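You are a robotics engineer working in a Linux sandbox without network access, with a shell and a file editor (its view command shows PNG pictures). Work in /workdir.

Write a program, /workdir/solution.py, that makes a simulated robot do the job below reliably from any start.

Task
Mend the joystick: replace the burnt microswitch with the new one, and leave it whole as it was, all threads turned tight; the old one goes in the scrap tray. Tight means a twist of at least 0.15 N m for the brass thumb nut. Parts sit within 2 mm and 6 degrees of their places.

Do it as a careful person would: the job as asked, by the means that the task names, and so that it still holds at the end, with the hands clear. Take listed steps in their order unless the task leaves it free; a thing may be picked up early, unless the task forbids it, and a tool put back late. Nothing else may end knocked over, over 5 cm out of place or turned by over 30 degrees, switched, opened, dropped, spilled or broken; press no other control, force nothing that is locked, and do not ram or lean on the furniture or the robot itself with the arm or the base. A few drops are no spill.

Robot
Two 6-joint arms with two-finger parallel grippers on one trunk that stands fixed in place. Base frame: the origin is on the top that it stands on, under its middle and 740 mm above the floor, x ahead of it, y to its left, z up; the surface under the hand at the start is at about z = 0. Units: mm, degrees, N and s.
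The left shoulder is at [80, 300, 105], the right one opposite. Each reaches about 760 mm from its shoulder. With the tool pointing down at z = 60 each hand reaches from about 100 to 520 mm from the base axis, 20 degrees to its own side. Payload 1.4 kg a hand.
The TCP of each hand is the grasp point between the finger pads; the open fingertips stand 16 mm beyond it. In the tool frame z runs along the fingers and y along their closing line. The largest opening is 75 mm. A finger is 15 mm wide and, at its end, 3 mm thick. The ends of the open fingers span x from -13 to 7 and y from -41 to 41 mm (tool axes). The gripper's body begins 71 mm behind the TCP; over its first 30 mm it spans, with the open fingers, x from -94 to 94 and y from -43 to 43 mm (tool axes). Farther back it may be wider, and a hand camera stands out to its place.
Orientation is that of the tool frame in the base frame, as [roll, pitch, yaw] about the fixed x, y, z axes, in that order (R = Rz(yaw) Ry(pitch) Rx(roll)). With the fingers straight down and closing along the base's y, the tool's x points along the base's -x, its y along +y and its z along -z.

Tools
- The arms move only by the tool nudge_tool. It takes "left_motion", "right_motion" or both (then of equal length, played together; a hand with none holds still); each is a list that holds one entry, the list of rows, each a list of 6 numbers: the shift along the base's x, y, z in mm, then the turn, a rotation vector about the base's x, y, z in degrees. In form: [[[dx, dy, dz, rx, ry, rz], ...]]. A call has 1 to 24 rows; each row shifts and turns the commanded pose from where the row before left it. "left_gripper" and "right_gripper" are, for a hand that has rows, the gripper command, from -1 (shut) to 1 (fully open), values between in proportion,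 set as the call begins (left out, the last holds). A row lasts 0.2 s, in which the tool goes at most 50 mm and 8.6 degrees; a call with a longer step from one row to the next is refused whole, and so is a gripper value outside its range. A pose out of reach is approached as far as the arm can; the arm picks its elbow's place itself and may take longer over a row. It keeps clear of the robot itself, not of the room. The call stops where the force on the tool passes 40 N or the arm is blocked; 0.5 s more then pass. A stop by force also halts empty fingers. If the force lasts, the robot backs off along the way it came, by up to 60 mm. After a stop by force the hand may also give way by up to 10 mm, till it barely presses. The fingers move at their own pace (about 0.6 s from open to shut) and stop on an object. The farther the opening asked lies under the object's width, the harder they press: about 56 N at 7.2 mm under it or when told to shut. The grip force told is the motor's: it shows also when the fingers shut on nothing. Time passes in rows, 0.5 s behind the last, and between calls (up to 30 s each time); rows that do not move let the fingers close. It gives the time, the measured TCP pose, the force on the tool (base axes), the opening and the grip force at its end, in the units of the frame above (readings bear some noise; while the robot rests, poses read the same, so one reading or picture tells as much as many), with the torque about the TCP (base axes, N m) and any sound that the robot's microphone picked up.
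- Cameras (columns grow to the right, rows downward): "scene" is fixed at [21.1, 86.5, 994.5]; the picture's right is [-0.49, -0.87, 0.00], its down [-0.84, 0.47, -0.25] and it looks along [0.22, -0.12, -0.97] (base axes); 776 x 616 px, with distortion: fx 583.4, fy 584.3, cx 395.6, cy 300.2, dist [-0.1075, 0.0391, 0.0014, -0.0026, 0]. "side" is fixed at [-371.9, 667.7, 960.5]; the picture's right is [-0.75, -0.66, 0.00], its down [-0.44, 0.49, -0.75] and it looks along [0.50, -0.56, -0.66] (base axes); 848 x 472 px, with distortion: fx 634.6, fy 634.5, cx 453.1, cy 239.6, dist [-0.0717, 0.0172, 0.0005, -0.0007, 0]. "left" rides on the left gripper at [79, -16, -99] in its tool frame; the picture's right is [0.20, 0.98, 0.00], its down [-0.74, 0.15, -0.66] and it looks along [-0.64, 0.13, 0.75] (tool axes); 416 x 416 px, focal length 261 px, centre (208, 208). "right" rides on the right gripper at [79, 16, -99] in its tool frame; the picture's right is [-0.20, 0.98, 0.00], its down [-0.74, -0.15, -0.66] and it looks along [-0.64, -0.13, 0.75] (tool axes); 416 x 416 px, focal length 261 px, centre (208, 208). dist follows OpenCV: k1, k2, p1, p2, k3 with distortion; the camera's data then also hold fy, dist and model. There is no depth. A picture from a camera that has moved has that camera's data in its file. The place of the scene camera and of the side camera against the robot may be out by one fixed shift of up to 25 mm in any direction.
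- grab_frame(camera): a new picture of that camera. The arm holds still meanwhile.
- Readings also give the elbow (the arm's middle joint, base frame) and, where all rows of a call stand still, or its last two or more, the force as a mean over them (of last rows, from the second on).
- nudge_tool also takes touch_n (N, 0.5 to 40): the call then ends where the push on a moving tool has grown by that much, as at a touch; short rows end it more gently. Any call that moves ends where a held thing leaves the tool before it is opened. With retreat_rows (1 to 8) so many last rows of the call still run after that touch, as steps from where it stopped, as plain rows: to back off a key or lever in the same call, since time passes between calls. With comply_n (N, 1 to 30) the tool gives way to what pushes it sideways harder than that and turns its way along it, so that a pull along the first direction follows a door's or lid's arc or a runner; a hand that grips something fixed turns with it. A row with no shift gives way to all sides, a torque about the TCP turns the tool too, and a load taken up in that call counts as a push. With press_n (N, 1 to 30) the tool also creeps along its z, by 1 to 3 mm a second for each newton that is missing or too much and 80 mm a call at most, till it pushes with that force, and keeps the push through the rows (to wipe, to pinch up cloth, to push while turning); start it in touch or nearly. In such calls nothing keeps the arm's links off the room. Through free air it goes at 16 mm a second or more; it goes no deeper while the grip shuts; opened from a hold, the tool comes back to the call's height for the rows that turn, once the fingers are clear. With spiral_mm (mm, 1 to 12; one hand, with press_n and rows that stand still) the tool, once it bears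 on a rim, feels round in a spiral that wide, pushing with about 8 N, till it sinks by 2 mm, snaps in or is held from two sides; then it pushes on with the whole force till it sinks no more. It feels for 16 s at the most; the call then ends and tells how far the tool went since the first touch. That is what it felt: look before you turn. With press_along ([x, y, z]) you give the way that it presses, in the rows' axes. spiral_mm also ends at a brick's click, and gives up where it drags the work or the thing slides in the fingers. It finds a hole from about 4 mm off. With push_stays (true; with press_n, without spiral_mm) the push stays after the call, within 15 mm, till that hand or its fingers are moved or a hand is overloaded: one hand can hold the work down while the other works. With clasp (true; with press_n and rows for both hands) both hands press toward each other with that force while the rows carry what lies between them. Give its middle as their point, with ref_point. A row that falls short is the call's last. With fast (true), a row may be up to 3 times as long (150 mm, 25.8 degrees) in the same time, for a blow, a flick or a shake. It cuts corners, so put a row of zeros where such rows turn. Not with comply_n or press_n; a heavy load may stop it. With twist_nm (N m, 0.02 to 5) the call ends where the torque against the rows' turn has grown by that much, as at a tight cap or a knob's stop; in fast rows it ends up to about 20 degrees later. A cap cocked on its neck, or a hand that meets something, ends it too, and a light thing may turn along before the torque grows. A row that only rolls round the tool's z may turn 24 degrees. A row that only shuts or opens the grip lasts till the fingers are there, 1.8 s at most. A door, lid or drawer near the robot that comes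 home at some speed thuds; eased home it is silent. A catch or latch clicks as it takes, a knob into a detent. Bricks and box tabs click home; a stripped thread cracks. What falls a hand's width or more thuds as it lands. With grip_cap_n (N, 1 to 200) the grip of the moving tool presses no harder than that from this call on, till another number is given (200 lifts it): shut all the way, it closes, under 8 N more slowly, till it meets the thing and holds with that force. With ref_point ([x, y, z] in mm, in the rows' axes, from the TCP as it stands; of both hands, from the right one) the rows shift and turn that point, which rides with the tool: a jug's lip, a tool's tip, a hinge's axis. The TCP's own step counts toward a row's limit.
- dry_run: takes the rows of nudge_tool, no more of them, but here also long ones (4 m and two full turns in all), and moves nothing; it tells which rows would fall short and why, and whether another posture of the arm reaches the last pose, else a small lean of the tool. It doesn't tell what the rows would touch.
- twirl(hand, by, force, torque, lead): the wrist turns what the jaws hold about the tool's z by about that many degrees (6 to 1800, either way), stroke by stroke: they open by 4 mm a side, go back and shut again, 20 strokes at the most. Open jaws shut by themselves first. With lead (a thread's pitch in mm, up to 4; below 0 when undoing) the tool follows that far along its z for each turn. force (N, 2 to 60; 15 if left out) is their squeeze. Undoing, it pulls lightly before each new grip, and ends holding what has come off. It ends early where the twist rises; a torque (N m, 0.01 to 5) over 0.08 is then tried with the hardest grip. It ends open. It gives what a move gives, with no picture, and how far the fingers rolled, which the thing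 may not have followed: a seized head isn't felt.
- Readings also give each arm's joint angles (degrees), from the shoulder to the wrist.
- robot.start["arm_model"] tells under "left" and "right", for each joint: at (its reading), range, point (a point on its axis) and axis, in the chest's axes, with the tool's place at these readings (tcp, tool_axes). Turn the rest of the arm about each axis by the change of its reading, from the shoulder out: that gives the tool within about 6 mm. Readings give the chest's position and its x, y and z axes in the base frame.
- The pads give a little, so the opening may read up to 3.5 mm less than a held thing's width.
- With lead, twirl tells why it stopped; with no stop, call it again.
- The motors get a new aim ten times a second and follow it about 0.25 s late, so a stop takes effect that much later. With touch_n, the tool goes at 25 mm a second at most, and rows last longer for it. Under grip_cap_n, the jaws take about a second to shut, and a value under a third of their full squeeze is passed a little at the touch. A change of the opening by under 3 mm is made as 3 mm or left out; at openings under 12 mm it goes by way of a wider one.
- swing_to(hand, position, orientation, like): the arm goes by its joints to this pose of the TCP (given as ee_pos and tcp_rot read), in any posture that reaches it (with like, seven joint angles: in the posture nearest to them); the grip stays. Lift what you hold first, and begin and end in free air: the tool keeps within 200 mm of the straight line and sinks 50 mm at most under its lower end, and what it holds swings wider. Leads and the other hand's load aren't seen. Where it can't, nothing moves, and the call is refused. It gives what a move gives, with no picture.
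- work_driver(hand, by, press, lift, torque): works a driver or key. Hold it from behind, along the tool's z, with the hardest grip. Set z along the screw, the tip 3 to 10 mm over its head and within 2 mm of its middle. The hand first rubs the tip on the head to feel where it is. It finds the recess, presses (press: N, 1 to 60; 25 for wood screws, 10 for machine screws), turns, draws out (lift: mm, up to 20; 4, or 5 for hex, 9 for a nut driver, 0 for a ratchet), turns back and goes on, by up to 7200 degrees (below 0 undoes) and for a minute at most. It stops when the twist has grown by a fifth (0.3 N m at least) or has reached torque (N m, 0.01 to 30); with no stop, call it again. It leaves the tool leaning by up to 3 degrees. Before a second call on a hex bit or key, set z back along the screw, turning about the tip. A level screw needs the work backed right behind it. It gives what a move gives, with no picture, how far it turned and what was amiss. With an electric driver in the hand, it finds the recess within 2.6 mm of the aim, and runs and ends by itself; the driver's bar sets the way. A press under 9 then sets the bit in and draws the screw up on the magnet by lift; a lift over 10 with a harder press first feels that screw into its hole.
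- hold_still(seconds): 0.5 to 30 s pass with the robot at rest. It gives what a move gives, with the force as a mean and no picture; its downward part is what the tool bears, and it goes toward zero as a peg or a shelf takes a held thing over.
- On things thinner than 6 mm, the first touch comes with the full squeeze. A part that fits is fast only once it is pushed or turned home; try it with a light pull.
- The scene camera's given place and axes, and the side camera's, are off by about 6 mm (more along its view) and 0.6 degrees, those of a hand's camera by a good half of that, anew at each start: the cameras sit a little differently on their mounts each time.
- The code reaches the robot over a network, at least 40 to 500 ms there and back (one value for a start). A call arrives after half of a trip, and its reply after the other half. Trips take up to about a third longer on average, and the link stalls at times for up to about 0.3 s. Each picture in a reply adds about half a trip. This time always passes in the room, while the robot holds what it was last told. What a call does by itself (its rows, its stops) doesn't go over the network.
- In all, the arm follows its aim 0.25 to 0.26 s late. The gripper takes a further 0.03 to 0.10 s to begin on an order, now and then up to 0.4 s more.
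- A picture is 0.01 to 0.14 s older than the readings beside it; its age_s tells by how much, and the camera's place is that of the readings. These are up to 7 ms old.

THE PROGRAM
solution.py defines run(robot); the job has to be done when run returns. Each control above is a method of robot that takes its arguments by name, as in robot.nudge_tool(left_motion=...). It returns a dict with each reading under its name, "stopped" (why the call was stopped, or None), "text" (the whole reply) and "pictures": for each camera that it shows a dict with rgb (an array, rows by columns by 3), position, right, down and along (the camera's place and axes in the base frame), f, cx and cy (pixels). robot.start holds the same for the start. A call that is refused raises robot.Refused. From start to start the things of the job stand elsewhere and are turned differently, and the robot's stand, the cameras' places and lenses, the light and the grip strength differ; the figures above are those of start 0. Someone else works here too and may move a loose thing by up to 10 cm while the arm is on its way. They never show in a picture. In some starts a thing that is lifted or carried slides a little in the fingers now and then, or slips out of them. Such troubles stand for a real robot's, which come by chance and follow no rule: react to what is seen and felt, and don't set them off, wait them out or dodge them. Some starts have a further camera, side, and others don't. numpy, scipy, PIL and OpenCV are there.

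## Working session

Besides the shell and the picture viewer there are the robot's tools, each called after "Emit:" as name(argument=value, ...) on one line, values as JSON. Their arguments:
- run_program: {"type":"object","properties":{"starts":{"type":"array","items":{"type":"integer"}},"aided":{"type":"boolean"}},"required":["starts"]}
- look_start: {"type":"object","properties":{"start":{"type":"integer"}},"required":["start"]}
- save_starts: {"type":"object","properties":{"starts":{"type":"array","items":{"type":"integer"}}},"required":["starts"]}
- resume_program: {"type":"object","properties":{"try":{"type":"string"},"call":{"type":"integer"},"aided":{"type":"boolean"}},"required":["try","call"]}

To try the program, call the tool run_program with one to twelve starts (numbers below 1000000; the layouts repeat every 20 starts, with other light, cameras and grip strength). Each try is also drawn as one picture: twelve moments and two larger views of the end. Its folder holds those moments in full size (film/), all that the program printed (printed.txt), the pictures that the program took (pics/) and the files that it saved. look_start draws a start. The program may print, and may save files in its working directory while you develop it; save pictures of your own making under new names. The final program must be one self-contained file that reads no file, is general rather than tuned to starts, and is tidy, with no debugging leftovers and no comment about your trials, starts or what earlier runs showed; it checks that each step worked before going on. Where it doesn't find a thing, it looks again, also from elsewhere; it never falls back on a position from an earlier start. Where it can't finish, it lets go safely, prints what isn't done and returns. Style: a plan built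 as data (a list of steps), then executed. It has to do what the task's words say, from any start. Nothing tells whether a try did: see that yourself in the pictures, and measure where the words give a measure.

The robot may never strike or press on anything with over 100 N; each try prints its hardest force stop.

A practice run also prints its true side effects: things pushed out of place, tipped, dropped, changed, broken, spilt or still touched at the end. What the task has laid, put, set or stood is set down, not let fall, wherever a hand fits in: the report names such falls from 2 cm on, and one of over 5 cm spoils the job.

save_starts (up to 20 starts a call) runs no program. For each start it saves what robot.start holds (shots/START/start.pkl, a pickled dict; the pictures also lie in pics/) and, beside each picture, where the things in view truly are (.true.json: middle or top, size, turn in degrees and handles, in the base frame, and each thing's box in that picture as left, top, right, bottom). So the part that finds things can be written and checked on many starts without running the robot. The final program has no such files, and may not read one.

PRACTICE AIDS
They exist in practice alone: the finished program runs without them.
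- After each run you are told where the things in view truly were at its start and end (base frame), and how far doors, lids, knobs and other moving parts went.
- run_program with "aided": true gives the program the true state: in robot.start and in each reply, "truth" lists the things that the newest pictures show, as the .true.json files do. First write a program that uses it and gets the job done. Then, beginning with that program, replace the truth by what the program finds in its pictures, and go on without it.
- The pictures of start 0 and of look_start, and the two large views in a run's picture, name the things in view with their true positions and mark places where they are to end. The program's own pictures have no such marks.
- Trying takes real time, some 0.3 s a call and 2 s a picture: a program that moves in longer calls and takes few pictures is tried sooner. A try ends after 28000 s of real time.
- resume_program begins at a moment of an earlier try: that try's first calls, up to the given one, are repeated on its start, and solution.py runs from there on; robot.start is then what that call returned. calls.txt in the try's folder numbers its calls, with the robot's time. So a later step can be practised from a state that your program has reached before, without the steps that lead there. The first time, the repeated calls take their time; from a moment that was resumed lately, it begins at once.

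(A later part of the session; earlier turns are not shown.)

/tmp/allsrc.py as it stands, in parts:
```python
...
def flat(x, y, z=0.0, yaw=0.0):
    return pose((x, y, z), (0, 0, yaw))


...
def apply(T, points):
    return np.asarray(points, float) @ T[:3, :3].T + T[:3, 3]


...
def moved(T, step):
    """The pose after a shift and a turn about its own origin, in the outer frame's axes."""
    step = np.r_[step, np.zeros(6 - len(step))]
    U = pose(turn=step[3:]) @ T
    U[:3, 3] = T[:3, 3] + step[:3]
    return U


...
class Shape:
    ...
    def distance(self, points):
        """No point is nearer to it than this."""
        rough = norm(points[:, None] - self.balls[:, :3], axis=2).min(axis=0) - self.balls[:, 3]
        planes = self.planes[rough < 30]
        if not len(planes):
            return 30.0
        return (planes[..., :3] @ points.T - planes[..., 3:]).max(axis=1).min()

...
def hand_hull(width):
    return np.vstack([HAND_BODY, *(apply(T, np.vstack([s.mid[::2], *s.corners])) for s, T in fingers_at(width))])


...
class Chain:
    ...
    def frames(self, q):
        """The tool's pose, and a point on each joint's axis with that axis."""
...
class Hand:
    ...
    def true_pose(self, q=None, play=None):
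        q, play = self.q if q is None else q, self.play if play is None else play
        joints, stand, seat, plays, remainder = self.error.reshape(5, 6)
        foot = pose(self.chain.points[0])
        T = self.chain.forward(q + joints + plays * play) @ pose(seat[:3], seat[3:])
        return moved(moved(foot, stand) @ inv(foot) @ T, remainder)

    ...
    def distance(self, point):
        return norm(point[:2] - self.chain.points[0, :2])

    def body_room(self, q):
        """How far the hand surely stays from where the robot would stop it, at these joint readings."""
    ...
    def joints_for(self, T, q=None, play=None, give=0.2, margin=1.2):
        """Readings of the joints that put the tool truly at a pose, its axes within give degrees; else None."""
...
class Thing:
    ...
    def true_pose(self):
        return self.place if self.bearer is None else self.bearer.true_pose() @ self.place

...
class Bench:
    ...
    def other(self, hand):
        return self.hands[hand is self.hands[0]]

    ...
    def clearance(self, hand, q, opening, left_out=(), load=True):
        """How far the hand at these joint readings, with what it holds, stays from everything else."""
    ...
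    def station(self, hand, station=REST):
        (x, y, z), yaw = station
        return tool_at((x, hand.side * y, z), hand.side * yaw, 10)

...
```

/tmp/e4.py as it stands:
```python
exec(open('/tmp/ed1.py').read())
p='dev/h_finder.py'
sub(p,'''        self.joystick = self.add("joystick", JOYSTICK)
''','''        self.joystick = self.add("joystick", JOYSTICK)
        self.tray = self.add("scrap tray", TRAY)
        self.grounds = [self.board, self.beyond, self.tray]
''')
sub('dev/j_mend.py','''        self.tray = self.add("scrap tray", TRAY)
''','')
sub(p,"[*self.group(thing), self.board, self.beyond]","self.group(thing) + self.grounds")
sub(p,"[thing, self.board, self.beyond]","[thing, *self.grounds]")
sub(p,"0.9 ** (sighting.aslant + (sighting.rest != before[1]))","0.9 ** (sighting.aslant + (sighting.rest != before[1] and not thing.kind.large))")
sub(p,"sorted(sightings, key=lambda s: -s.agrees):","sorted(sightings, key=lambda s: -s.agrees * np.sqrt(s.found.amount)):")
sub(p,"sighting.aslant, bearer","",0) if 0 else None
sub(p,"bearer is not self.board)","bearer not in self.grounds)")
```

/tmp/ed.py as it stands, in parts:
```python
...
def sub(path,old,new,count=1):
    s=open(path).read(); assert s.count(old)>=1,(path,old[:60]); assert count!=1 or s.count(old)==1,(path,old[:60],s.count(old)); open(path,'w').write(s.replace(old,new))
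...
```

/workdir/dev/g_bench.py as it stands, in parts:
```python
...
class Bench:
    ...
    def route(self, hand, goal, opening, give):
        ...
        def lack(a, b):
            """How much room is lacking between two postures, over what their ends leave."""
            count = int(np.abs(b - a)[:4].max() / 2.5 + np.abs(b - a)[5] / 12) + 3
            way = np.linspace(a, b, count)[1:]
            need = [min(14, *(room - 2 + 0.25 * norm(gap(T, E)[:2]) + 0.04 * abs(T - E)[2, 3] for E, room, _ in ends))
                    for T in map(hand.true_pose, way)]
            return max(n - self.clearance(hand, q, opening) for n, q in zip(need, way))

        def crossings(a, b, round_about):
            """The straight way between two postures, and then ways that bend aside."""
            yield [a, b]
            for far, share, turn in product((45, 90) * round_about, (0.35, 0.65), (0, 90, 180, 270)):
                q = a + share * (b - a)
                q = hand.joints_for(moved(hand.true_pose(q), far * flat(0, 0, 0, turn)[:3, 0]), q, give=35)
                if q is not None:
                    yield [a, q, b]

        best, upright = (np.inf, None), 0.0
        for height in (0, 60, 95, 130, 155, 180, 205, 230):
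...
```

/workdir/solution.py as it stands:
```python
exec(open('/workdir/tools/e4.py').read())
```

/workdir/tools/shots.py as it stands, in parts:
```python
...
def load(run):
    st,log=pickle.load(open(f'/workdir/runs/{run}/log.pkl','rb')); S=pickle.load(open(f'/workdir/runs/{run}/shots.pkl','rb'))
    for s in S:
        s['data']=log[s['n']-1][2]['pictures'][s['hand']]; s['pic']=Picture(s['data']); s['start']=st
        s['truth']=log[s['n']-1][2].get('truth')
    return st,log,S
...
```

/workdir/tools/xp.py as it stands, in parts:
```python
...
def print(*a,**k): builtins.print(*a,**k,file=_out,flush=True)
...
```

```bash
cd /workdir && cat dev/j_mend.py dev/k_plan.py
```

```text
# ---------------------------------------------------------------- the work on the joystick

NUT_GRIP = TIP + NUT.tip_gap             # of the TCP over a nut's underside
THREAD = STUD_TOP - 0.5 - NUT_SEAT       # how far a nut goes from free to tight
TIGHT = 0.15                             # N m
WALK = 5.0                               # how far the pads may roll along a nut that no longer turns
FEELING = ((0, 0), (0, 0), (0, 1.3), (0, -1.3), (1.3, 0), (-1.3, 0))   # shifts, in the tool's axes, of one try after another


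class Mender(Carrier):
    def __init__(self, robot):
        super().__init__(robot)
        self.add("new switch", SWITCH)
        for name, kind, z in (("link board", LINK, LINK_SEAT), ("gate plate", GATE, GATE_SEAT), ("dust guard", GUARD, GUARD_SEAT)):
            self.add(name, kind, flat(0, 0, z), self.joystick)
        for name, side in (("left nut", 1), ("right nut", -1)):
            self.add(name, NUT, flat(0, side * STUD_Y, NUT_SEAT), self.joystick)

    def named(self, name):
        return next(thing for thing in self.things if thing.name == name)

    def seat_of(self, part):
        return self.joystick.true_pose() @ part.seat

    # --- looking over the work

    def survey(self):
        """Look round with both hands, and then closely at the joystick, the tray and the new switch."""
        for hand in self.hands:
            hand.find_mount(hand.look())
            self.go(hand, self.station(hand, STATIONS[0]), None, 35)
        pictures = [hand.look() for hand in self.hands]
        for hand, picture in zip(self.hands, pictures):
            hand.find_mount(picture)
        self.map_board(pictures)
        wanted = (self.joystick, self.tray, self.named("new switch"))
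        sightings = [max((s for hand, picture in zip(self.hands, pictures) for s in self.spot(hand, picture, thing)),
                         key=lambda s: s.agrees, default=None) for thing in wanted]
        for thing, sighting in zip(wanted, sightings):
            thing.place = sighting and sighting.T
        for thing, sighting in zip(wanted, sightings):
            if not (sighting and self.close_look(thing, sighting)):
                self.find(thing)

    def review(self):
        """See from both sides that the nuts are down on the guard."""
        for nut in map(self.named, ("left nut", "right nut")):
            self.locate(nut)
            hand, top = self.nut_hand(nut)[0], nut.heart()[:3, 3]
            if nut.bearer is self.joystick and self.over(hand, top, hand.bearing(top), 50):
                self.gauge(hand, nut)
            if nut.bearer is not self.joystick or nut.place[2, 3] > NUT_SEAT + 2.5:
                self.tighten(nut)
                raise Trouble(f"the {nut.name} was not down on the guard")

    def recover(self):
        """After a trouble, open fingers that carry nothing, and draw a hand up from whatever it is close to."""
        for hand in self.hands:
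            self.shunned.append(hand.true_pose())
            if hand.held is None and hand.squeeze >= 2.5:
                hand.jaws(hand.width + 14)
            if self.clearance(hand, hand.q, hand.width) < 5:
                hand.line(raised(hand.true_pose(), 15), 5, free=False)

    def let_go(self):
        for hand in self.hands:
            if hand.held:
                self.park(hand.held)

    def withdraw(self):
        for hand in self.hands:
            self.rest(hand)

    # --- plates and switches

    def park(self, part):
        """Take a part out and lay it on the board."""
        self.find(self.joystick)
        self.locate(part)
        if part.bearer or part.footing(part.place)[2, 3] > BOARD_TOP + 1.5 or tilt_of(part.footing(part.place)) > 3:
            self.set_down(part, self.fetch(part, lambda: self.free_places(part, self.joystick.place[:2, 3]), room=8))

    def identify(self, new):
        """Tell the burnt switch from the sound ones by its colour; its seat is the new switch's."""
        self.find(self.joystick)
        hand = min(self.hands, key=lambda hand: hand.distance(self.joystick.place[:3, 3]))
        votes = np.zeros(len(SWITCH_SEATS))
        for turn in (0, 50, -50):
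            middle = self.joystick.heart()[:3, 3]
            if not self.over(hand, middle, hand.bearing(middle) + turn, 55):
                continue
            picture = self.watch(hand, self.joystick)
            for k, seat in enumerate(SWITCH_SEATS):
                T, others = inv(hand.camera()) @ self.joystick.place @ seat, sum(self.scenery(hand), [])
                burnt, sound = (paint_share(paint(picture, [(kind.shape, T)], others)) for kind in (BURNT_SWITCH, SWITCH))
                votes[k] += burnt - sound
            if votes.max() > 0.15 and np.sort(votes)[-2] < 0:
                for k, seat in enumerate(SWITCH_SEATS):
                    name, kind = ("burnt switch", BURNT_SWITCH) if k == votes.argmax() else ("sound switch", SWITCH)
                    self.add(name, kind, seat, self.joystick)
                new.seat = SWITCH_SEATS[votes.argmax()]
                return
        raise Trouble("no switch looks burnt")

    def scrap(self, part):
        """Take a part out and lay it in the scrap tray."""
        self.find(self.joystick)
        self.find(self.tray)
        self.locate(part)
        if part.bearer is None and np.all(np.abs(apply(inv(self.tray.place), part.heart()[:3, 3])) < (40, 30, 19)):
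            return
        goal = self.fetch(part, lambda: [(0, self.tray.place @ flat(0, 0, TRAY_FLOOR, yaw) @ part.kind.lying(part.rest))
                                         for yaw in range(0, 360, 15)])
        hand, goal = part.bearer, inv(self.tray.place) @ goal
        self.travel(hand, raised(self.tray.place @ goal @ inv(part.place), 40))
        self.watch(hand, self.tray)
        hand.line(raised(self.tray.place @ goal @ inv(part.place), 26), 8)
        self.release(hand, None, self.lower(hand, self.tray.place @ goal), (1.5, 1.5, 0.3, 0.1, 0.1, 2))
        hand.line(raised(hand.true_pose(), 14), 8)
        self.watch(hand, part)

    def aim(self, hand, part):
        picture = self.watch(hand, self.joystick)
        self.watch_held(hand, picture)

    def mount(self, part):
        """Lower a part over its studs or pegs, on to its seat."""
        self.find(self.joystick)
        turns = (0, 180)[:1 + (part.kind.symmetry == 180)]
        self.set_right(part)
        if part.bearer is self.joystick:
            return
        goal = self.fetch(part, lambda: [(turn, self.seat_of(part) @ flat(0, 0, 0, turn)) for turn in turns], plain=True)
        part.seat = inv(self.joystick.place) @ goal
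        hand, entry = part.bearer, self.headroom(part, goal) - 5

        def tool(height, shift=(0, 0), turn=0):
            T = raised(self.seat_of(part), height) @ flat(0, 0, 0, turn) @ inv(part.place)
            return moved(T, flat(0, 0, 0, heading(T))[:3, :2] @ shift)

        self.travel(hand, tool(entry + 12))
        self.aim(hand, part)
        for shift in FEELING:
            self.line_up(hand, part, lambda: tool(entry + 3, shift))
            if self.sink(hand, tool(entry - 5.5, shift), 3.5) and self.work_down(hand, tool, entry):
                self.release(hand, self.joystick, self.seat_of(part))
                if self.seated(hand, part):
                    return
                part.lose()
                raise Trouble(f"the {part.name} does not sit in its place")
            self.belief.loosen(self.joystick.span, 3 * CREEP)
            hand.line(tool(entry + 9), 4, free=False)
            self.aim(hand, part)
        raise Trouble(f"the {part.name} does not go down on to its seat")

    def work_down(self, hand, tool, entry):
        """Take the held part down its studs or pegs. Where it binds, ease it up and bring it down again with a shake."""
        def height():
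            return hand.true_pose()[2, 3] - tool(0)[2, 3]

        for k in range(9):
            went = self.sink(hand, tool(max(height() - 11, -3)), 4)
            if height() < 1.3:
                return True
            if height() > entry - 1.5:
                return False
            if not went:
                top, angles = min(height() + 2.5, entry - 2), 2.4 * k + 1.25 * np.arange(18)
                poses = [tool(top - 0.45 * row, 1.3 * np.array([np.cos(a), np.sin(a)]), 0.7 * np.sin(0.6 * a))
                         for row, a in enumerate(angles)]
                hand.follow(hand.joints_along([tool(top), *poses]), free=False)
        return False

    def line_up(self, hand, part, goal):
        """Come down to a goal again and again, till the held part's holes are in line."""
        for _ in range(5):
            hand.come_down(goal())
            self.aim(hand, part)
            miss = gap(goal(), hand.true_pose())
            if norm(miss[:2]) + 0.006 * max(part.kind.size) * abs(miss[5]) < 0.75:
                return

    def seated(self, hand, part):
        self.belief.loosen(self.joystick.span, 3 * CREEP)
        found = self.match(hand, self.watch(hand, self.joystick), [part], (1.5, 1.5, 1.5, 2, 2, 3))
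        return found.good and norm(found.step[:3]) < 1.9 and norm(found.step[3:]) < 4.5

    def locate(self, part):
        """Make sure of a part's place. One that was lost may be on its seat; a nut upright over its stud, on the thread."""
        lost = part.lost
        super().locate(part)
        if not lost or part.seat is None:
            return
        place, seat = part.place, self.seat_of(part)
        shift, turn = gap(place, seat)[:3], wrap(yaw_of(place) - yaw_of(seat), part.kind.symmetry or 1)
        if tilt_of(place) > 12 or abs(turn) > 12:
            return
        if part.kind is NUT and norm(shift[:2]) < 15 and shift[2] > -10:
            part.hand_to(self.joystick, raised(seat, THREAD - 1))
        elif norm(shift) < 6:
            part.hand_to(self.joystick, seat)
            if not self.seated(min(self.hands, key=lambda hand: norm(gap(hand.true_pose(), seat)[:3])), part):
                part.hand_to(None, place, (2, 2, 2, 3, 3, 3))

    # --- thumb nuts

    def nut_hand(self, nut):
        """The hand that stands most upright over a nut's stud, and the two headings between which it can roll there."""
        point = raised(self.seat_of(nut), THREAD + NUT_GRIP)[:3, 3]
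        for give in (0.3, 1.5, 3, 4.5, 6, NUT.give - 1, 13):
            for hand in sorted(self.hands, key=lambda hand: hand.distance(point)):
                yaws = [yaw for yaw in hand.bearing(point) + np.arange(-124, 125, 4)
                        if hand.joints_for(tool_at(point, yaw), give=give, margin=3.5) is not None]
                if len(yaws) > 45 and np.diff(yaws).max() < 5:
                    return hand, yaws[0] + give, yaws[-1] - give
        raise Trouble(f"no hand reaches the {nut.name}")

    def on_nut(self, nut, yaw, height=0.0):
        """The tool's pose round a nut on its stud."""
        return tool_at(raised(self.joystick.true_pose() @ nut.place, NUT_GRIP + height)[:3, 3], yaw)

    def gauge(self, hand, nut):
        """See that a nut is on its stud, and how high."""
        found = self.match(hand, self.watch(hand, self.joystick), [nut], (0.8, 0.8, 3, 0.7, 0.7, 0))
        if not found.good:
            nut.lose()
            raise Trouble(f"the {nut.name} is not on its stud")
        if abs(found.step[2]) > 1.5:
            nut.place[2, 3] = np.clip(nut.place[2, 3] + found.step[2], NUT_SEAT, NUT_SEAT + THREAD)

    def straddle(self, hand, nut, yaw):
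        """Bring the open fingers down on both sides of a nut."""
        self.travel(hand, self.on_nut(nut, yaw, 18), NUT.size[0] + NUT.room)
        self.gauge(hand, nut)
        self.reach_round(hand, self.joystick, lambda: self.on_nut(nut, yaw), NUT.size[2] - 2)

    def leave(self, hand):
        """Open the fingers round a nut and draw them up."""
        hand.jaws(NUT.size[0] + NUT.room)
        hand.line(raised(hand.true_pose(), 18), 6, free=False)

    def stroke(self, hand, nut, start, end, squeeze=None, press=0.0):
        """Roll round a nut's axis. With a squeeze the nut comes along its thread. Tells whether the hand got round."""
        rise = (end - start) / 360 * PITCH if squeeze else 0.0
        poses = [self.on_nut(nut, start + (end - start) * s, rise * s - press) for s in eased(int(abs(end - start) / 20) + 1)]
        opening = NUT.size[0] + (-squeeze if squeeze else NUT.room)
        if not hand.follow(hand.joints_along(poses), free=not squeeze, wait=1, opening=opening, fast=True):
            if rise < 0 and nut.place[2, 3] < NUT_SEAT + 2:
                return False
            raise Trouble(f"the hand was stopped in turning the {nut.name}")
        if norm(gap(hand.true_pose(), poses[-1])[:2]) > (10 if squeeze else 6.5):
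            raise Trouble(f"the hand has strayed from the {nut.name}")
        if squeeze:
            self.check_hold(hand, nut)
            nut.place[2, 3] = np.clip(nut.place[2, 3] + rise, NUT_SEAT, NUT_SEAT + THREAD)
        return True

    def check_hold(self, hand, nut):
        if hand.squeeze < 4 or abs(hand.width - NUT.size[0]) > 3.6:
            raise Trouble(f"the fingers have no hold on the {nut.name}")

    def comes_off(self, hand, nut, yaw):
        """Pull lightly on the gripped nut, a little further each time, till it shows whether the thread holds."""
        level = self.on_nut(nut, yaw)[2, 3]
        for height, least in ((4, 1.0), (7.5, 3.0), (11, 6.0)):
            hand.line(self.on_nut(nut, yaw, height), 2.5, free=False)
            self.check_hold(hand, nut)
            if hand.true_pose()[2, 3] - level < least and (height > 4 or hand.force[2] < -2.8):
                hand.line(self.on_nut(nut, yaw), free=False)
                return False
        return True

    def unscrew(self, nut):
        """Turn a nut off its stud and lay it on the board."""
        self.find(self.joystick)
        self.locate(nut)
        if nut.bearer is self.joystick:
            hand, low, high = self.nut_hand(nut)
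            self.straddle(hand, nut, low)
            for count in range(20):
                self.stroke(hand, nut, low, high, 7 if count == 0 else 3)
                if nut.place[2, 3] > NUT_SEAT + THREAD - 1.2 and self.comes_off(hand, nut, high):
                    break
                self.stroke(hand, nut, high, low)
                if count % 3 == 0:
                    self.watch(hand, self.joystick)
            else:
                raise Trouble(f"the {nut.name} does not come off")
            nut.hand_to(hand, flat(*raised(hand.true_pose(), -NUT_GRIP)[:3, 3], heading(hand.true_pose()) - 90))
        self.park(nut)

    def start_nut(self, nut, hand, low, high):
        """Set a nut on its stud and turn it till the thread holds it against a pull."""
        self.set_right(nut)
        self.fetch(nut, lambda: [(0, self.seat_of(nut) @ flat(0, 0, THREAD, yaw)) for yaw in range(0, 360, 30)], [hand], plain=True)

        def tool(height):
            T = tool_at((0, 0, 0), high)
            return moved(T, raised(self.seat_of(nut), THREAD + height)[:3, 3] - apply(T, nut.place[:3, 3]))

        for _ in range(4):
            self.travel(hand, tool(10))
            self.aim(hand, nut)
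            for _ in range(2):
                hand.come_down(tool(4))
            hand.line(tool(-4), 2, free=False, steady=True)
            grip = nut.place
            nut.hand_to(self.joystick, raised(self.seat_of(nut), THREAD))
            self.stroke(hand, nut, high, low, 3, press=3)
            if not self.comes_off(hand, nut, low):
                return
            nut.hand_to(hand, hand.true_pose() @ grip)
        raise Trouble(f"the thread does not take the {nut.name}")

    def screw_on(self, nut):
        """Run a nut down its stud."""
        self.find(self.joystick)
        self.locate(nut)
        hand, low, high = self.nut_hand(nut)
        if nut.bearer is self.joystick:
            self.straddle(hand, nut, low)
        else:
            self.start_nut(nut, hand, low, high)
        for count in range(int((nut.place[2, 3] - NUT_SEAT) / PITCH * 360 / (high - low)) + 1):
            self.stroke(hand, nut, low, high)
            if count % 3 == 0:
                self.watch(hand, self.joystick)
            if not self.stroke(hand, nut, high, low, 3, press=3 * (nut.place[2, 3] > NUT_SEAT + THREAD - 1.3)):
                break
        self.leave(hand)

    def tighten(self, nut):
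        """Turn a nut with the hardest grip till, for a good way, it has borne more than the twist that is asked."""
        self.find(self.joystick)
        if nut.bearer is not self.joystick or nut.place[2, 3] > NUT_SEAT + 2:
            self.screw_on(nut)
        hand, low, high = self.nut_hand(nut)
        start, borne = min((low + high) / 2 + 60, high), 0
        for _ in range(8):
            self.straddle(hand, nut, start)
            hand.jaws(0)
            self.check_hold(hand, nut)
            twists = [0.0]
            for yaw in np.arange(start - 12, low, -12):
                hand.follow(hand.joints_along([self.on_nut(nut, yaw + back) for back in (8, 3, 0)]), free=False)
                twists.append(hand.twist)
                borne += hand.twist > 1.35 * TIGHT
                if borne >= 5 and max(twists[-2:]) > 1.7 * TIGHT:
                    return self.leave(hand)
                if hand.width < NUT.size[0] - 2.5 or abs((inv(hand.true_pose()) @ self.on_nut(nut, yaw))[0, 3]) > WALK:
                    break
            self.leave(hand)
        raise Trouble(f"the {nut.name} does not get tight")
# ---------------------------------------------------------------- the plan

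PLAN = [
    ("survey", None, "look over the bench"),
    ("unscrew", "left nut", "take off the left thumb nut"),
    ("unscrew", "right nut", "take off the right thumb nut"),
    ("park", "dust guard", "lift off the dust guard"),
    ("park", "gate plate", "lift off the gate plate"),
    ("park", "link board", "lift off the link board"),
    ("identify", "new switch", "tell which switch is burnt"),
    ("scrap", "burnt switch", "lay the burnt switch in the scrap tray"),
    ("mount", "new switch", "put in the new switch"),
    ("mount", "link board", "put back the link board"),
    ("mount", "gate plate", "put back the gate plate"),
    ("mount", "dust guard", "put back the dust guard"),
    ("screw_on", "right nut", "screw on the right thumb nut"),
    ("screw_on", "left nut", "screw on the left thumb nut"),
    ("tighten", "left nut", "tighten the left thumb nut"),
    ("tighten", "right nut", "tighten the right thumb nut"),
    ("review", None, "look over the result"),
    ("withdraw", None, "take the hands clear"),
]
TRIES = 5


def attempt(mender, skill, name, troubles):
    """Do a step, again if need be. Tells whether it is done."""
    for _ in range(TRIES):
        try:
            getattr(mender, skill)(*([mender.named(name)] if name else []))
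            return True
        except troubles as trouble:
            print(f"Trouble: {trouble}.")
        try:
            mender.recover()
        except troubles as trouble:
            print(f"Trouble: {trouble}.")
    return False


def run(robot):
    mender, troubles = Mender(robot), (Trouble, robot.Refused)
    for k, (skill, name, _) in enumerate(PLAN):
        if not attempt(mender, skill, name, troubles):
            for skill in ("let_go", "withdraw"):
                attempt(mender, skill, None, troubles)
            print("Not done:", "; ".join(words for _, _, words in PLAN[k:]))
            return
    print("The joystick is mended.")
```

```bash
cd /workdir && export OMP_NUM_THREADS=1 && timeout 280 python3 tools/plan.py 13 v 2>&1 | tail -42; tail -8 /tmp/mock/13/dev.txt | cut -c1-200
```

```text
13 [248.0, -110.0] Trouble('no clear way for the left arm') cpu 21 t 269.6 r.r.r.r.r.rl
ends [(array([320., 415., 170.]), -35, array([ 0.14, -0.1 , -0.98]), 30.0), (array([ 113., -149.,   40.]), -54, array([ 0.14, -0.2 , -0.97]), np.float64(18.8))] 15.894037396945016 21.077592697762725
[ 13.  15.  79.  77.  87. -28.] [388. 233. 157.] []
[48. 27. 68. 73. 92.  0.] [324.  11. 132.] []
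[83. 39. 58. 70. 96. 29.] [ 113. -149.   95.] []
[83. 39. 60. 67. 96. 29.] [ 113. -150.   83.] []
[83. 39. 63. 65. 96. 29.] [ 113. -150.   72.] []
[83. 39. 66. 62. 96. 29.] [ 113. -149.   60.] []
[83. 39. 68. 60. 96. 29.] [ 113. -149.   53.] []
[83. 39. 69. 59. 96. 29.] [ 113. -149.   47.] []
[83. 39. 70. 58. 96. 29.] [ 113. -149.   40.] []
  File "<string>", line 47, in g
  File "/tmp/allsrc.py", line 1170, in go
    if hand.sweep(self.route(hand, goal, max(hand.width, opening or 0), give), opening=opening):
                  ~~~~~~~~~~^^^^^^^^^^^^^^^^^^^^^^^^^^^^^^^^^^^^^^^^^^^^^^^^^
  File "/tmp/allsrc.py", line 1156, in route
    raise Trouble(f"no clear way for the {hand.name} arm")
Trouble: no clear way for the left arm
```

```bash
cd /workdir && grep -n "==" /tmp/mock/13/dev.txt | tail -8 | cut -c1-220; python3 - <<'E'
import json,glob
for n in range(20):
    tr={(t['name'],t['centre'][2]<50):t for f in glob.glob(f'/workdir/shots/{n}/pics/*.true.json') for t in json.load(open(f))['things'] if 'centre' in t}
    print(n,[(k[0][:6],[round(x) for x in t['centre']],round(t['yaw'])) for k,t in tr.items() if (k[0]=='microswitch' and k[1]) or k[0] in('scrap tray','dust guard')])
E
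```

```text
160:== set_down gate plate #74 (array([ 346., -260.,   10.]), -90)
173:== park link board #80
174:== pick link board #80 right
185:== set_down link board #85 (array([262.,  40.,  10.]), -90)
198:== scrap burnt switch #91
199:== pick burnt switch #91 right
226:== mount new switch #104
227:== pick new switch #104 left
0 [('micros', [195, 153, 15], 58), ('dust g', [248, -10, 118], -90), ('scrap ', [240, -225, 21], -90)]
1 [('micros', [83, 51, 5], 141), ('dust g', [198, -60, 118], -90), ('scrap ', [188, -186, 21], 4)]
2 [('micros', [83, 101, 5], -78), ('dust g', [248, 90, 118], -90), ('scrap ', [240, -125, 21], -90)]
3 [('micros', [93, 33, 5], 76), ('dust g', [198, -10, 118], -90), ('scrap ', [200, -151, 21], -71)]
4 [('micros', [89, 101, 5], -129), ('dust g', [248, 90, 118], -90), ('scrap ', [240, -125, 21], -90)]
5 [('micros', [250, 203, 15], -46), ('dust g', [248, 90, 118], -90), ('scrap ', [240, -125, 21], -90)]
6 [('micros', [137, 99, 5], -165), ('dust g', [248, 90, 118], -90), ('scrap ', [240, -125, 21], -90)]
7 [('micros', [279, 169, 15], 33), ('dust g', [248, -10, 118], -90), ('scrap ', [240, -225, 21], -90)]
8 [('micros', [111, 51, 5], -58), ('dust g', [248, -60, 118], -90), ('scrap ', [240, -275, 21], -90)]
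9 [('micros', [173, 158, 5], 97), ('dust g', [248, -10, 118], -90), ('scrap ', [240, -225, 21], -90)]
10 [('micros', [279, 128, 15], 99), ('dust g', [248, -10, 118], -90), ('scrap ', [240, -225, 21], -90)]
11 [('micros', [61, 149, 5], 72), ('dust g', [248, 90, 118], -90), ('scrap ', [240, -125, 21], -90)]
12 [('micros', [75, 133, 5], 110), ('dust g', [198, 90, 118], -90), ('scrap ', [190, -125, 21], -90)]
13 [('micros', [115, -152, 5], -144), ('dust g', [248, -110, 118], -90), ('scrap ', [240, -325, 21], -90)]
14 [('micros', [81, 113, 5], -50), ('dust g', [248, 90, 118], -90), ('scrap ', [240, -125, 21], -90)]
15 [('micros', [137, 99, 5], -13), ('dust g', [248, 90, 118], -90), ('scrap ', [240, -125, 21], -90)]
16 [('micros', [309, 191, 15], -108), ('dust g', [248, -10, 118], -90), ('scrap ', [240, -225, 21], -90)]
17 [('micros', [212, 126, 15], -17), ('dust g', [248, -10, 118], -90), ('scrap ', [240, -225, 21], -90)]
18 [('micros', [312, 155, 15], -11), ('dust g', [248, -10, 118], -90), ('scrap ', [240, -225, 21], -90)]
19 [('micros', [266, 129, 15], 174), ('dust g', [248, -60, 118], -90), ('scrap ', [240, -275, 21], -90)]
```

```bash
cd /workdir && grep -n "== pick new" -A4 runs/022_start1113/dev.txt | cut -c1-200; cat >> tools/plan.py <<'E'
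    for a,c in zip(way,way[1:]):
        for q in np.linspace(a,c,9)[1:]:
            T=h.true_pose(q); P=apply(T,hand_hull(v['opening'])); mir=np.array([1,h.side,1]); J=h.chain.frames(q)[1]
            say(T[:3,3].round(),'clear %.0f body %.0f elbow %.0f otherhand %.0f'%(b.clearance(h,q,v['opening']),h.body_room(q),norm(J[3:5]*mir-OTHER_ELBOW,axis=1).min()-ELBOW_ROOM,WHOLE_HAND.distance(apply(inv(b.station(b.other(h))),P))))
E
export OMP_NUM_THREADS=1 && timeout 280 python3 tools/plan.py 13 v 2>&1 | grep clear
```

```text
235:== pick new switch #180 left
236-    go #181 right [ 210. -430.  190.] 40 miss [ 0.93  1.23 -0.15 -5.25 -4.85 -1.65] t 355.8
237-    go #183 left [ 113. -142.   40.] -54 miss [ 0.77  1.46  1.44 -0.08 -0.22 -0.35] t 363.4
238-    fit #184 sight new switch 0.83 55 [ 1.59  6.82  6.92  0.96 -0.39  0.01]
239-    come_down #185 miss [-0.52 -0.51  1.87 -0.08  0.29  0.11] F [0.4 0.1 0.7] w 38.0 0.0 t 365.8
--
259:== pick new switch #200 right
260-    go #201 left [210. 430. 190.] -40 miss [ 0.77  1.57  1.03  6.35 -6.27  2.33] t 389.9
261-    go #202 right [349.  38.  50.] -269 miss [ 3.55  1.54  2.27  0.63 -0.6  -0.05] t 394.2
262-    fit #203 sight new switch 0.84 56 [-1.1   0.79  0.3  -0.13 -0.06 -0.54]
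263-    come_down #204 miss [-0.16 -4.44 -3.14 -0.78  0.29 -0.33] F [-1.  -0.4  0.2] w 38.5 0.2 t 396.6
13 [248.0, -110.0] Trouble('no clear way for the left arm') cpu 19 t 269.6 r.r.r.r.r.rl
[358. 356. 167.] clear 30 body 179 elbow 568 otherhand 30
[382. 285. 162.] clear 30 body 179 elbow 512 otherhand 30
[388. 205. 155.] clear 24 body 184 elbow 445 otherhand 30
[375. 121. 146.] clear 26 body 196 elbow 367 otherhand 30
[341.  38. 136.] clear 30 body 213 elbow 278 otherhand 30
[284. -39. 124.] clear -0 body 178 elbow 178 otherhand 30
[ 207. -103.  110.] clear -2 body 81 elbow 81 otherhand 30
[ 113. -149.   95.] clear 13 body 13 elbow 13 otherhand 30
[ 113. -149.   91.] clear 15 body 15 elbow 15 otherhand 30
[ 113. -150.   86.] clear 17 body 17 elbow 17 otherhand 30
[ 113. -150.   82.] clear 20 body 20 elbow 20 otherhand 30
[ 113. -150.   78.] clear 23 body 23 elbow 23 otherhand 30
[ 113. -150.   73.] clear 26 body 26 elbow 26 otherhand 30
[ 113. -150.   69.] clear 29 body 29 elbow 29 otherhand 30
[ 113. -149.   64.] clear 30 body 32 elbow 32 otherhand 30
[ 113. -149.   60.] clear 28 body 35 elbow 35 otherhand 30
[ 113. -149.   58.] clear 28 body 37 elbow 37 otherhand 30
[ 113. -149.   55.] clear 27 body 38 elbow 38 otherhand 30
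[ 113. -149.   53.] clear 26 body 38 elbow 40 otherhand 30
[ 113. -149.   50.] clear 23 body 37 elbow 42 otherhand 30
[ 113. -149.   48.] clear 21 body 37 elbow 44 otherhand 30
[ 113. -149.   45.] clear 20 body 36 elbow 45 otherhand 30
[ 113. -149.   43.] clear 20 body 36 elbow 47 otherhand 30
[ 113. -149.   40.] clear 19 body 35 elbow 49 otherhand 30
```

```bash
cd /workdir && cat /tmp/ed.py; python3 - <<'E'
import sys; sys.path.insert(0,'/tmp')
from ed import *
sub('dev/g_bench.py','''                if q is not None:
                    upright = max(upright, lack(steps[-1], q))
                    steps.append(q)
''','''                lacking = np.inf if q is None else lack(steps[-1], q)
                if lacking <= 3 or (lacking <= 8 and len(steps) == 1):
                    upright = max(upright, lacking)
                    steps.append(q)
''')
sub('dev/g_bench.py','''            for far, share, turn in product((45, 90) * round_about, (0.35, 0.65), (0, 90, 180, 270)):
                q = a + share * (b - a)
                q = hand.joints_for(moved(hand.true_pose(q), far * flat(0, 0, 0, turn)[:3, 0]), q, give=35)
''','''            for far, share, aside in product((45, 90) * round_about, (0.35, 0.65), [*np.eye(3), *-np.eye(3)[:2]]):
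                q = a + share * (b - a)
                q = hand.joints_for(moved(hand.true_pose(q), far * aside), q, give=35)
''')
E
export OMP_NUM_THREADS=1 && timeout 280 python3 tools/plan.py 13 v 2>&1 | tail -5
```

```text
import re
def sub(path,old,new,count=1):
    s=open(path).read(); assert s.count(old)>=1,(path,old[:60]); assert count!=1 or s.count(old)==1,(path,old[:60],s.count(old)); open(path,'w').write(s.replace(old,new))
def between_(path,a,b,new):
    s=open(path).read(); i=s.index(a); j=s.index(b,i) if b else len(s); open(path,'w').write(s[:i]+new+s[j:])
13 [248.0, -110.0] ok cpu 28 t 608.6 r.r.r.r.r.rl.rrrrrr
```

```bash
cd /workdir && python3 - <<'E'
import sys; sys.path.insert(0,'/tmp')
from ed import *
sub('dev/g_bench.py','''if lacking <= 3 or (lacking <= 8 and len(steps) == 1):''','''if lacking <= 8:''')
E
export OMP_NUM_THREADS=1; (for n in 13 4 5 6 7 9; do timeout 280 python3 tools/plan.py $n 2>&1 | tail -1; done) & (for n in 10 14 15 16 17 18 19; do timeout 280 python3 tools/plan.py $n 2>&1 | tail -1; done); wait
```

```text
10 [248.0, -10.0] ok cpu 19 t 600.6 l.r.r.l.r.rlrlrrl
13 [248.0, -110.0] ok cpu 31 t 608.6 r.r.r.r.r.rl.rrrrrr
14 [248.0, 90.0] ok cpu 17 t 588.2 l.l.l.l.l.lllllll
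4 [248.0, 90.0] ok cpu 16 t 591.0 l.l.l.l.l.lllllll
15 [248.0, 90.0] ok cpu 17 t 584.6 l.l.l.l.l.lllllll
5 [248.0, 90.0] ok cpu 17 t 592.8 l.l.l.l.l.lllllll
16 [248.0, -10.0] ok cpu 18 t 607.2 l.r.r.l.r.rlrlrrl
6 [248.0, 90.0] ok cpu 18 t 598.6 l.l.l.l.l.lrlllll
17 [248.0, -10.0] ok cpu 16 t 595.4 l.r.r.r.l.rllrrrl
7 [248.0, -10.0] ok cpu 18 t 598.2 l.r.r.l.r.rlrlrrl
18 [248.0, -10.0] ok cpu 18 t 600.2 l.r.r.l.r.rlrlrrl
9 [248.0, -10.0] ok cpu 18 t 601.0 l.r.r.l.r.rlrlrrl
19 [248.0, -60.0] ok cpu 17 t 577.8 r.r.r.r.r.rrrrrrr
```

```bash
cd /workdir && export OMP_NUM_THREADS=1; (MOVED=1 timeout 500 python3 tools/cover.py 13 1 12 new 2>&1 | tail -6 | cut -c1-220; MOVED=1 timeout 250 python3 tools/cover.py 1 1 12 new 2>&1 | tail -6 | cut -c1-220) & (MOVED=1 timeout 280 python3 tools/cover.py 11 1 12 new 2>&1 | tail -6 | cut -c1-220;  MOVED=1 timeout 280 python3 tools/cover.py 0 1 12 2>&1 | tail -6 | cut -c1-220); wait; cat tools/xp.py tools/e4.py
```

```text
13 bad 0 of 12
1 bad 0 of 12
0 bad 0 of 12
# experiment harness: exec'd by solution.py during development
import glob,sys,pickle,json,time,os,builtins,traceback,copy
exec(open('/workdir/tools/ld.py').read())
_out=open('dev.txt','w'); T0=time.time()
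def print(*a,**k): builtins.print(*a,**k,file=_out,flush=True)
class Log:
    def __init__(s,robot): s.r=robot; s.first=s.start=robot.start; s.Refused=robot.Refused; s.log=[]; s.verbose=False
    def __getattr__(s,n):
        if n.startswith('__'): raise AttributeError(n)
        def f(**k):
            if time.time()>T0+60*globals().get('MINUTES',48): raise TimeoutError('real time is up')
            r=getattr(s.r,n)(**k); s.log.append((n,k,r))
            ex=[l for l in r['text'].split('\n') if not any(l.startswith(p) for p in ['left_','right_','time','chest','taken','left joints','right joints'])]
            if n!='grab_frame' and (r['stopped'] or n!='nudge_tool' or s.verbose or ex): print('   #%d'%len(s.log),n,{a:b for a,b in k.items() if 'motion' not in a},r['stopped'],ex,r.get('time_s'))
            return r
        return f
    def save(s): pickle.dump((s.start,s.log),open('log.pkl','wb')); pickle.dump(SHOTS,open('shots.pkl','wb'))
def last_truth(L,*names):
    for n,k,r in L.log[::-1]:
        if 'truth' in r: return [(t['name'][:6],t['centre'],t['yaw'],t['tilt']) for t in r['truth'] if 'tilt' in t and any(a in t['name'] for a in names)]
SHOTS=[]; CUR={}
def state(b):
    return copy.deepcopy(dict(hands=[{k:v for k,v in h.__dict__.items() if k not in('chain','robot','held','belief','reply')} for h in b.hands],doubt=b.belief.doubt,
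        things=[(t.name,[k for k,v in globals().items() if v is t.kind and k.isupper()],t.place,t.bearer and t.bearer.name,t.lost,t.seat,{k:v for k,v in t.__dict__.items() if k not in('belief','name','kind','shape','place','bearer','lost','seat','span')}) for t in b.things]))
def restore(b,st):
    for h,d in zip(b.hands,st['hands']): h.__dict__.update(copy.deepcopy(d)); h.held=None
    for k,(name,kind,place,bearer,lost,seat,extra) in enumerate(copy.deepcopy(st['things'])):
        if name.startswith('room') and not isinstance(kind,list) and place is not None: place=place@flat(-248,0)
        kind=globals()[kind[0]] if isinstance(kind,list) else [BOARD,BEYOND][kind[2]>20]
        if k>=len(b.things): b.add(name,kind)
        t=b.things[k]; t.kind,t.shape,t.place,t.lost,t.seat=kind,kind.shape,place,lost,seat; t.__dict__.update(extra)
        t.bearer=next((x for x in b.hands+b.things if x.name==bearer),None)
        if isinstance(t.bearer,Hand): t.bearer.held=t
    b.belief.doubt=st['doubt'].copy()
def keep(b,tag):
    L=b.hands[0].robot; n=len(L.log)+CUR.get('offset',0)
    pickle.dump(dict(state=state(b),start=L.first,call=n),open(f'state_{n}.pkl','wb')); print('KEPT',tag,'call',n)
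def resume(L,cls,path):
    st=pickle.load(open(path,'rb')); L.first=L.start=st['start']; CUR['offset']=st['call']; b=CUR['b']=cls(L); restore(b,st['state'])
    for h in b.hands: h.reply=L.r.start
    return b
def wrapm(cls,name,before=None,after=None):
    if not hasattr(cls,name): return
    f=getattr(cls,name)
    def g(self,*a,**k):
        if before: before(self,*a,**k)
        r=f(self,*a,**k)
        if after: after(r,self,*a,**k)
        return r
    setattr(cls,name,g)
def num(h): return '#%d'%len(h.robot.log)
def where():
    return '/'.join(f.name for f in traceback.extract_stack() if f.filename=='/tmp/allsrc.py' and f.name not in('look','match','<genexpr>','watch','run','work','attempt'))
def _look(r,h):
    if 'b' in CUR: SHOTS.append(dict(tag=where(),n=len(h.robot.log),hand=h.name,state=state(CUR['b'])))
wrapm(Hand,'look',after=_look)
def _match(r,b,h,pic,group,doubt):
    if 'rate' not in where(): print('    fit',num(h),where().split('/')[-1],group[0].name,'%.2f %d'%(r.share,r.amount),r.step if r.good else 'BAD')
wrapm(Bench,'match',after=_match)
wrapm(Finder,'spot',after=lambda r,b,h,p,t,*a: print('    spot',num(h),where().split('/')[-1],h.name,t.name,[('%.2f'%s.agrees,*s.T[:3,3].round().astype(int).tolist(),round(yaw_of(s.T)),'%.2f'%s.found.share,int(s.rest),'A%d'%tilt_of(s.T) if s.aslant else '') for s in r[:3]]))
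def report(h,T,tag): print('   ',tag,num(h),'miss',gap(h.true_pose(),T),'F',h.force,'w',h.width,h.squeeze,'t',h.reply.get('time_s'))
wrapm(Hand,'line',after=lambda r,h,T,*a,**k: report(h,T,where().split('/')[-1] if 'settle' not in where() else 'trim'))
wrapm(Hand,'jaws',after=lambda r,h,o,**k: print('    jaws',num(h),o,h.width,h.squeeze,h.force))
wrapm(Bench,'go',after=lambda r,b,h,T,*a: print('    go',num(h),h.name,T[:3,3].round(),round(heading(T)),'miss',gap(h.true_pose(),T),'t',h.reply.get('time_s')))
wrapm(Mender,'stroke',after=lambda r,b,h,nut,s,e,*a,**k: print('    stroke',num(h),round(s),round(e),a,k,'miss',gap(h.true_pose(),b.on_nut(nut,e)),'F',h.force,'M',h.reply[h.name+'_ft_torque'][2],'w',h.width,h.squeeze,'h %.2f'%(nut.place[2,3]-NUT_SEAT),'t',h.reply.get('time_s')))
for _n in ("turn_over",'pick','set_down','park','mount','scrap','unscrew','start_nut','screw_on','tighten','identify','close_look'):
    def _b(b,p,*a,_n=_n,**k): print('==',_n,p.name,num(b.hands[0]),*[x.name if isinstance(x,Hand) else (x[:3,3].round(1),round(yaw_of(x))) for x in a if isinstance(x,(Hand,np.ndarray))])
    wrapm(Mender,_n,before=_b)
def place_from_truth(b,n):
    tr=list({(t['name'],t['centre'][2]<50):t for f in glob.glob(f'/workdir/shots/{n%20}/pics/*.true.json') for t in json.load(open(f))['things'] if 'centre' in t}.values())
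    c=[t['centre'] for t in tr if t['name']=='dust guard'][0]
    b.joystick.hand_to(None,flat(c[0],c[1],10),(1,1,.1,.1,.1,.5)); b.board.hand_to(None,flat(c[0]+72,c[1])); b.beyond.hand_to(None,b.board.place)
    for t in tr:
        if t['name']=='scrap tray': b.tray.hand_to(None,flat(*t['centre'][:2],10,t['yaw']),(2,2,.1,.1,.1,1))
        if t['name']=='microswitch' and t['centre'][2]<50: b.named('new switch').hand_to(None,flat(*t['centre'][:2],t['centre'][2]-5,t['yaw']),(3,3,.1,.1,.1,2))
    if b.tray.lost: b.tray.hand_to(None,flat(c[0]-8,c[1]-215,10),(2,2,.1,.1,.1,1))
def start_number(): return int(os.getcwd().split('start')[-1])

wrapm(Mender,'__init__',after=lambda r,b,*a: CUR.__setitem__('b',b))
wrapm(Hand,'come_down',after=lambda r,h,T: report(h,T,'come_down'))
wrapm(Mender,'check_hold',before=lambda b,h,n: 'tighten' in where() and 'stroke' not in where() and print('    twist',num(h),h.twist,h.squeeze,h.width))
wrapm(Mender,'work_down',after=lambda r,b,h,*a: print('    WORK',r,num(h)))
def _sink(r,b,h,T,short): print('    SINK',r,short)
wrapm(Carrier,'sink',after=_sink)
_attempt=attempt
def attempt(m,skill,name,troubles):
    L=m.hands[0].robot; print('STEP',skill,name,num(m.hands[0]),'t',L.log[-1][2].get('time_s') if L.log else 0)
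    return _attempt(m,skill,name,troubles)
_run=run
def run(robot):
    L=Log(robot)
    import signal
    def late(*a): raise TimeoutError('real time is up')
    signal.signal(signal.SIGALRM,late); signal.alarm(int(60*globals().get('MINUTES',48))+120)
    try: _run(L)
    except Exception: print('CRASH',traceback.format_exc()[-1500:])
    finally:
        signal.alarm(0); L.save(); print('END',max(r.get('time_s',0) for n,k,r in L.log),len(L.log),'cpu',time.process_time())
# start//100: 1 plain run, 2 run with the fingers opened on the way (recovery test), 3 nut turn-overs, 4 plate flips
exec(open('/workdir/tools/xp.py').read())
_plain=_run
def tries(b,f,*a):
    for i in range(3):
        try: return f(*a)
        except Trouble as e: print('Trouble:',e); b.recover()
def turn(b,L,part,ends,key):
    tries(b,b.turn_over,part,ends)
    P,rest=part.true_pose(),part.rest
    tries(b,b.find,part)
    print('RESULT',part.name,'expected',rest,P[:3,3].round(),'found',part.rest,part.place[:3,3].round(),part.lost,last_truth(L,key))
def with_drops(L,n):
    rng=np.random.default_rng(n); names=['left nut','right nut','dust guard','gate plate','link board','burnt switch','new switch']
    todo={(k,ph) for k in names for ph in ((0,1) if 'switch' not in k else (0,)) if rng.random()<RATE}; print('DROPS',todo)
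    real=Log.__getattr__(L,'nudge_tool'); grip={}
    def nudge(**k):
        h=next(h for h in CUR['b'].hands if h.name+'_motion' in k); g=h.name+'_gripper'; grip[g]=k.get(g,grip.get(g)); w=where()
        key=h.held and (h.held.name,int('switch' not in h.held.name and CUR['b'].named('new switch').seat is not None)); rows=k[h.name+'_motion'][0]
        if key in todo and len(rows)>3 and ('/go/' in w or ('/pick/line' in w and rng.random()<.2)):
            todo.remove(key); j=rng.integers(1,len(rows)); M=h.name+'_motion'
            r=real(**{M:[rows[:j]]}); print('DROP',key,'#%d'%len(L.log),r[h.name+'_ee_pos'])
            real(**{M:[[[0]*6]],g:min(grip[g]+.5,1)}); real(**{M:[rows[j:]]})
            r=real(**{M:[[[0]*6]],g:grip[g]}); return r
        return real(**k)
    L.nudge_tool=nudge; _plain(L)
RATE=.33
wrapm(Finder,'find',after=lambda r,b,t: t.kind.leans and 'truth' in b.hands[0].robot.start and b.hands[0].robot.log[-1][0]=='grab_frame' and 'close_look' in SHOTS[-1]['tag'] and SHOTS[-1]['n']==len(b.hands[0].robot.log) and not SHOTS[-1].get('told') and (SHOTS[-1].update(told=1) or print('FOUND',t.name,t.heart()[:3,3].round(),'rest',t.rest,'tilt',round(tilt_of(t.footing(t.place))),[x for x in last_truth(b.hands[0].robot,'') if norm(np.array(x[1])-t.heart()[:3,3])<35])))
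def _run(L):
    n=start_number(); kind=n//100%10
    if kind==1: return _plain(L)
    if kind==2: return with_drops(L,n)
    b=Mender(L); tries(b,b.survey)
    if kind==3:
        s=b.named('left nut'); tries(b,b.unscrew,s)
        for sense in (-1,1,-1,1):
            for i in range(4):
                r=wrap(s.rest-90*sense); turn(b,L,s,[(180 if r==-180 else int(r),13*sense)],'brass')
    if kind==4:
        for k in ('left nut','right nut'): tries(b,b.unscrew,b.named(k))
        g=b.named('dust guard')
        for i in range(2): tries(b,b.park,g); tries(b,b.mount,g)
        for k in ('dust guard','gate plate','link board'): tries(b,b.park,b.named(k))
        for k in ('link board','dust guard','gate plate'):
            for i in range(2): r=180-b.named(k).rest; turn(b,L,b.named(k),[(r,76),(r,-76)],k[:4])
MINUTES=45
```

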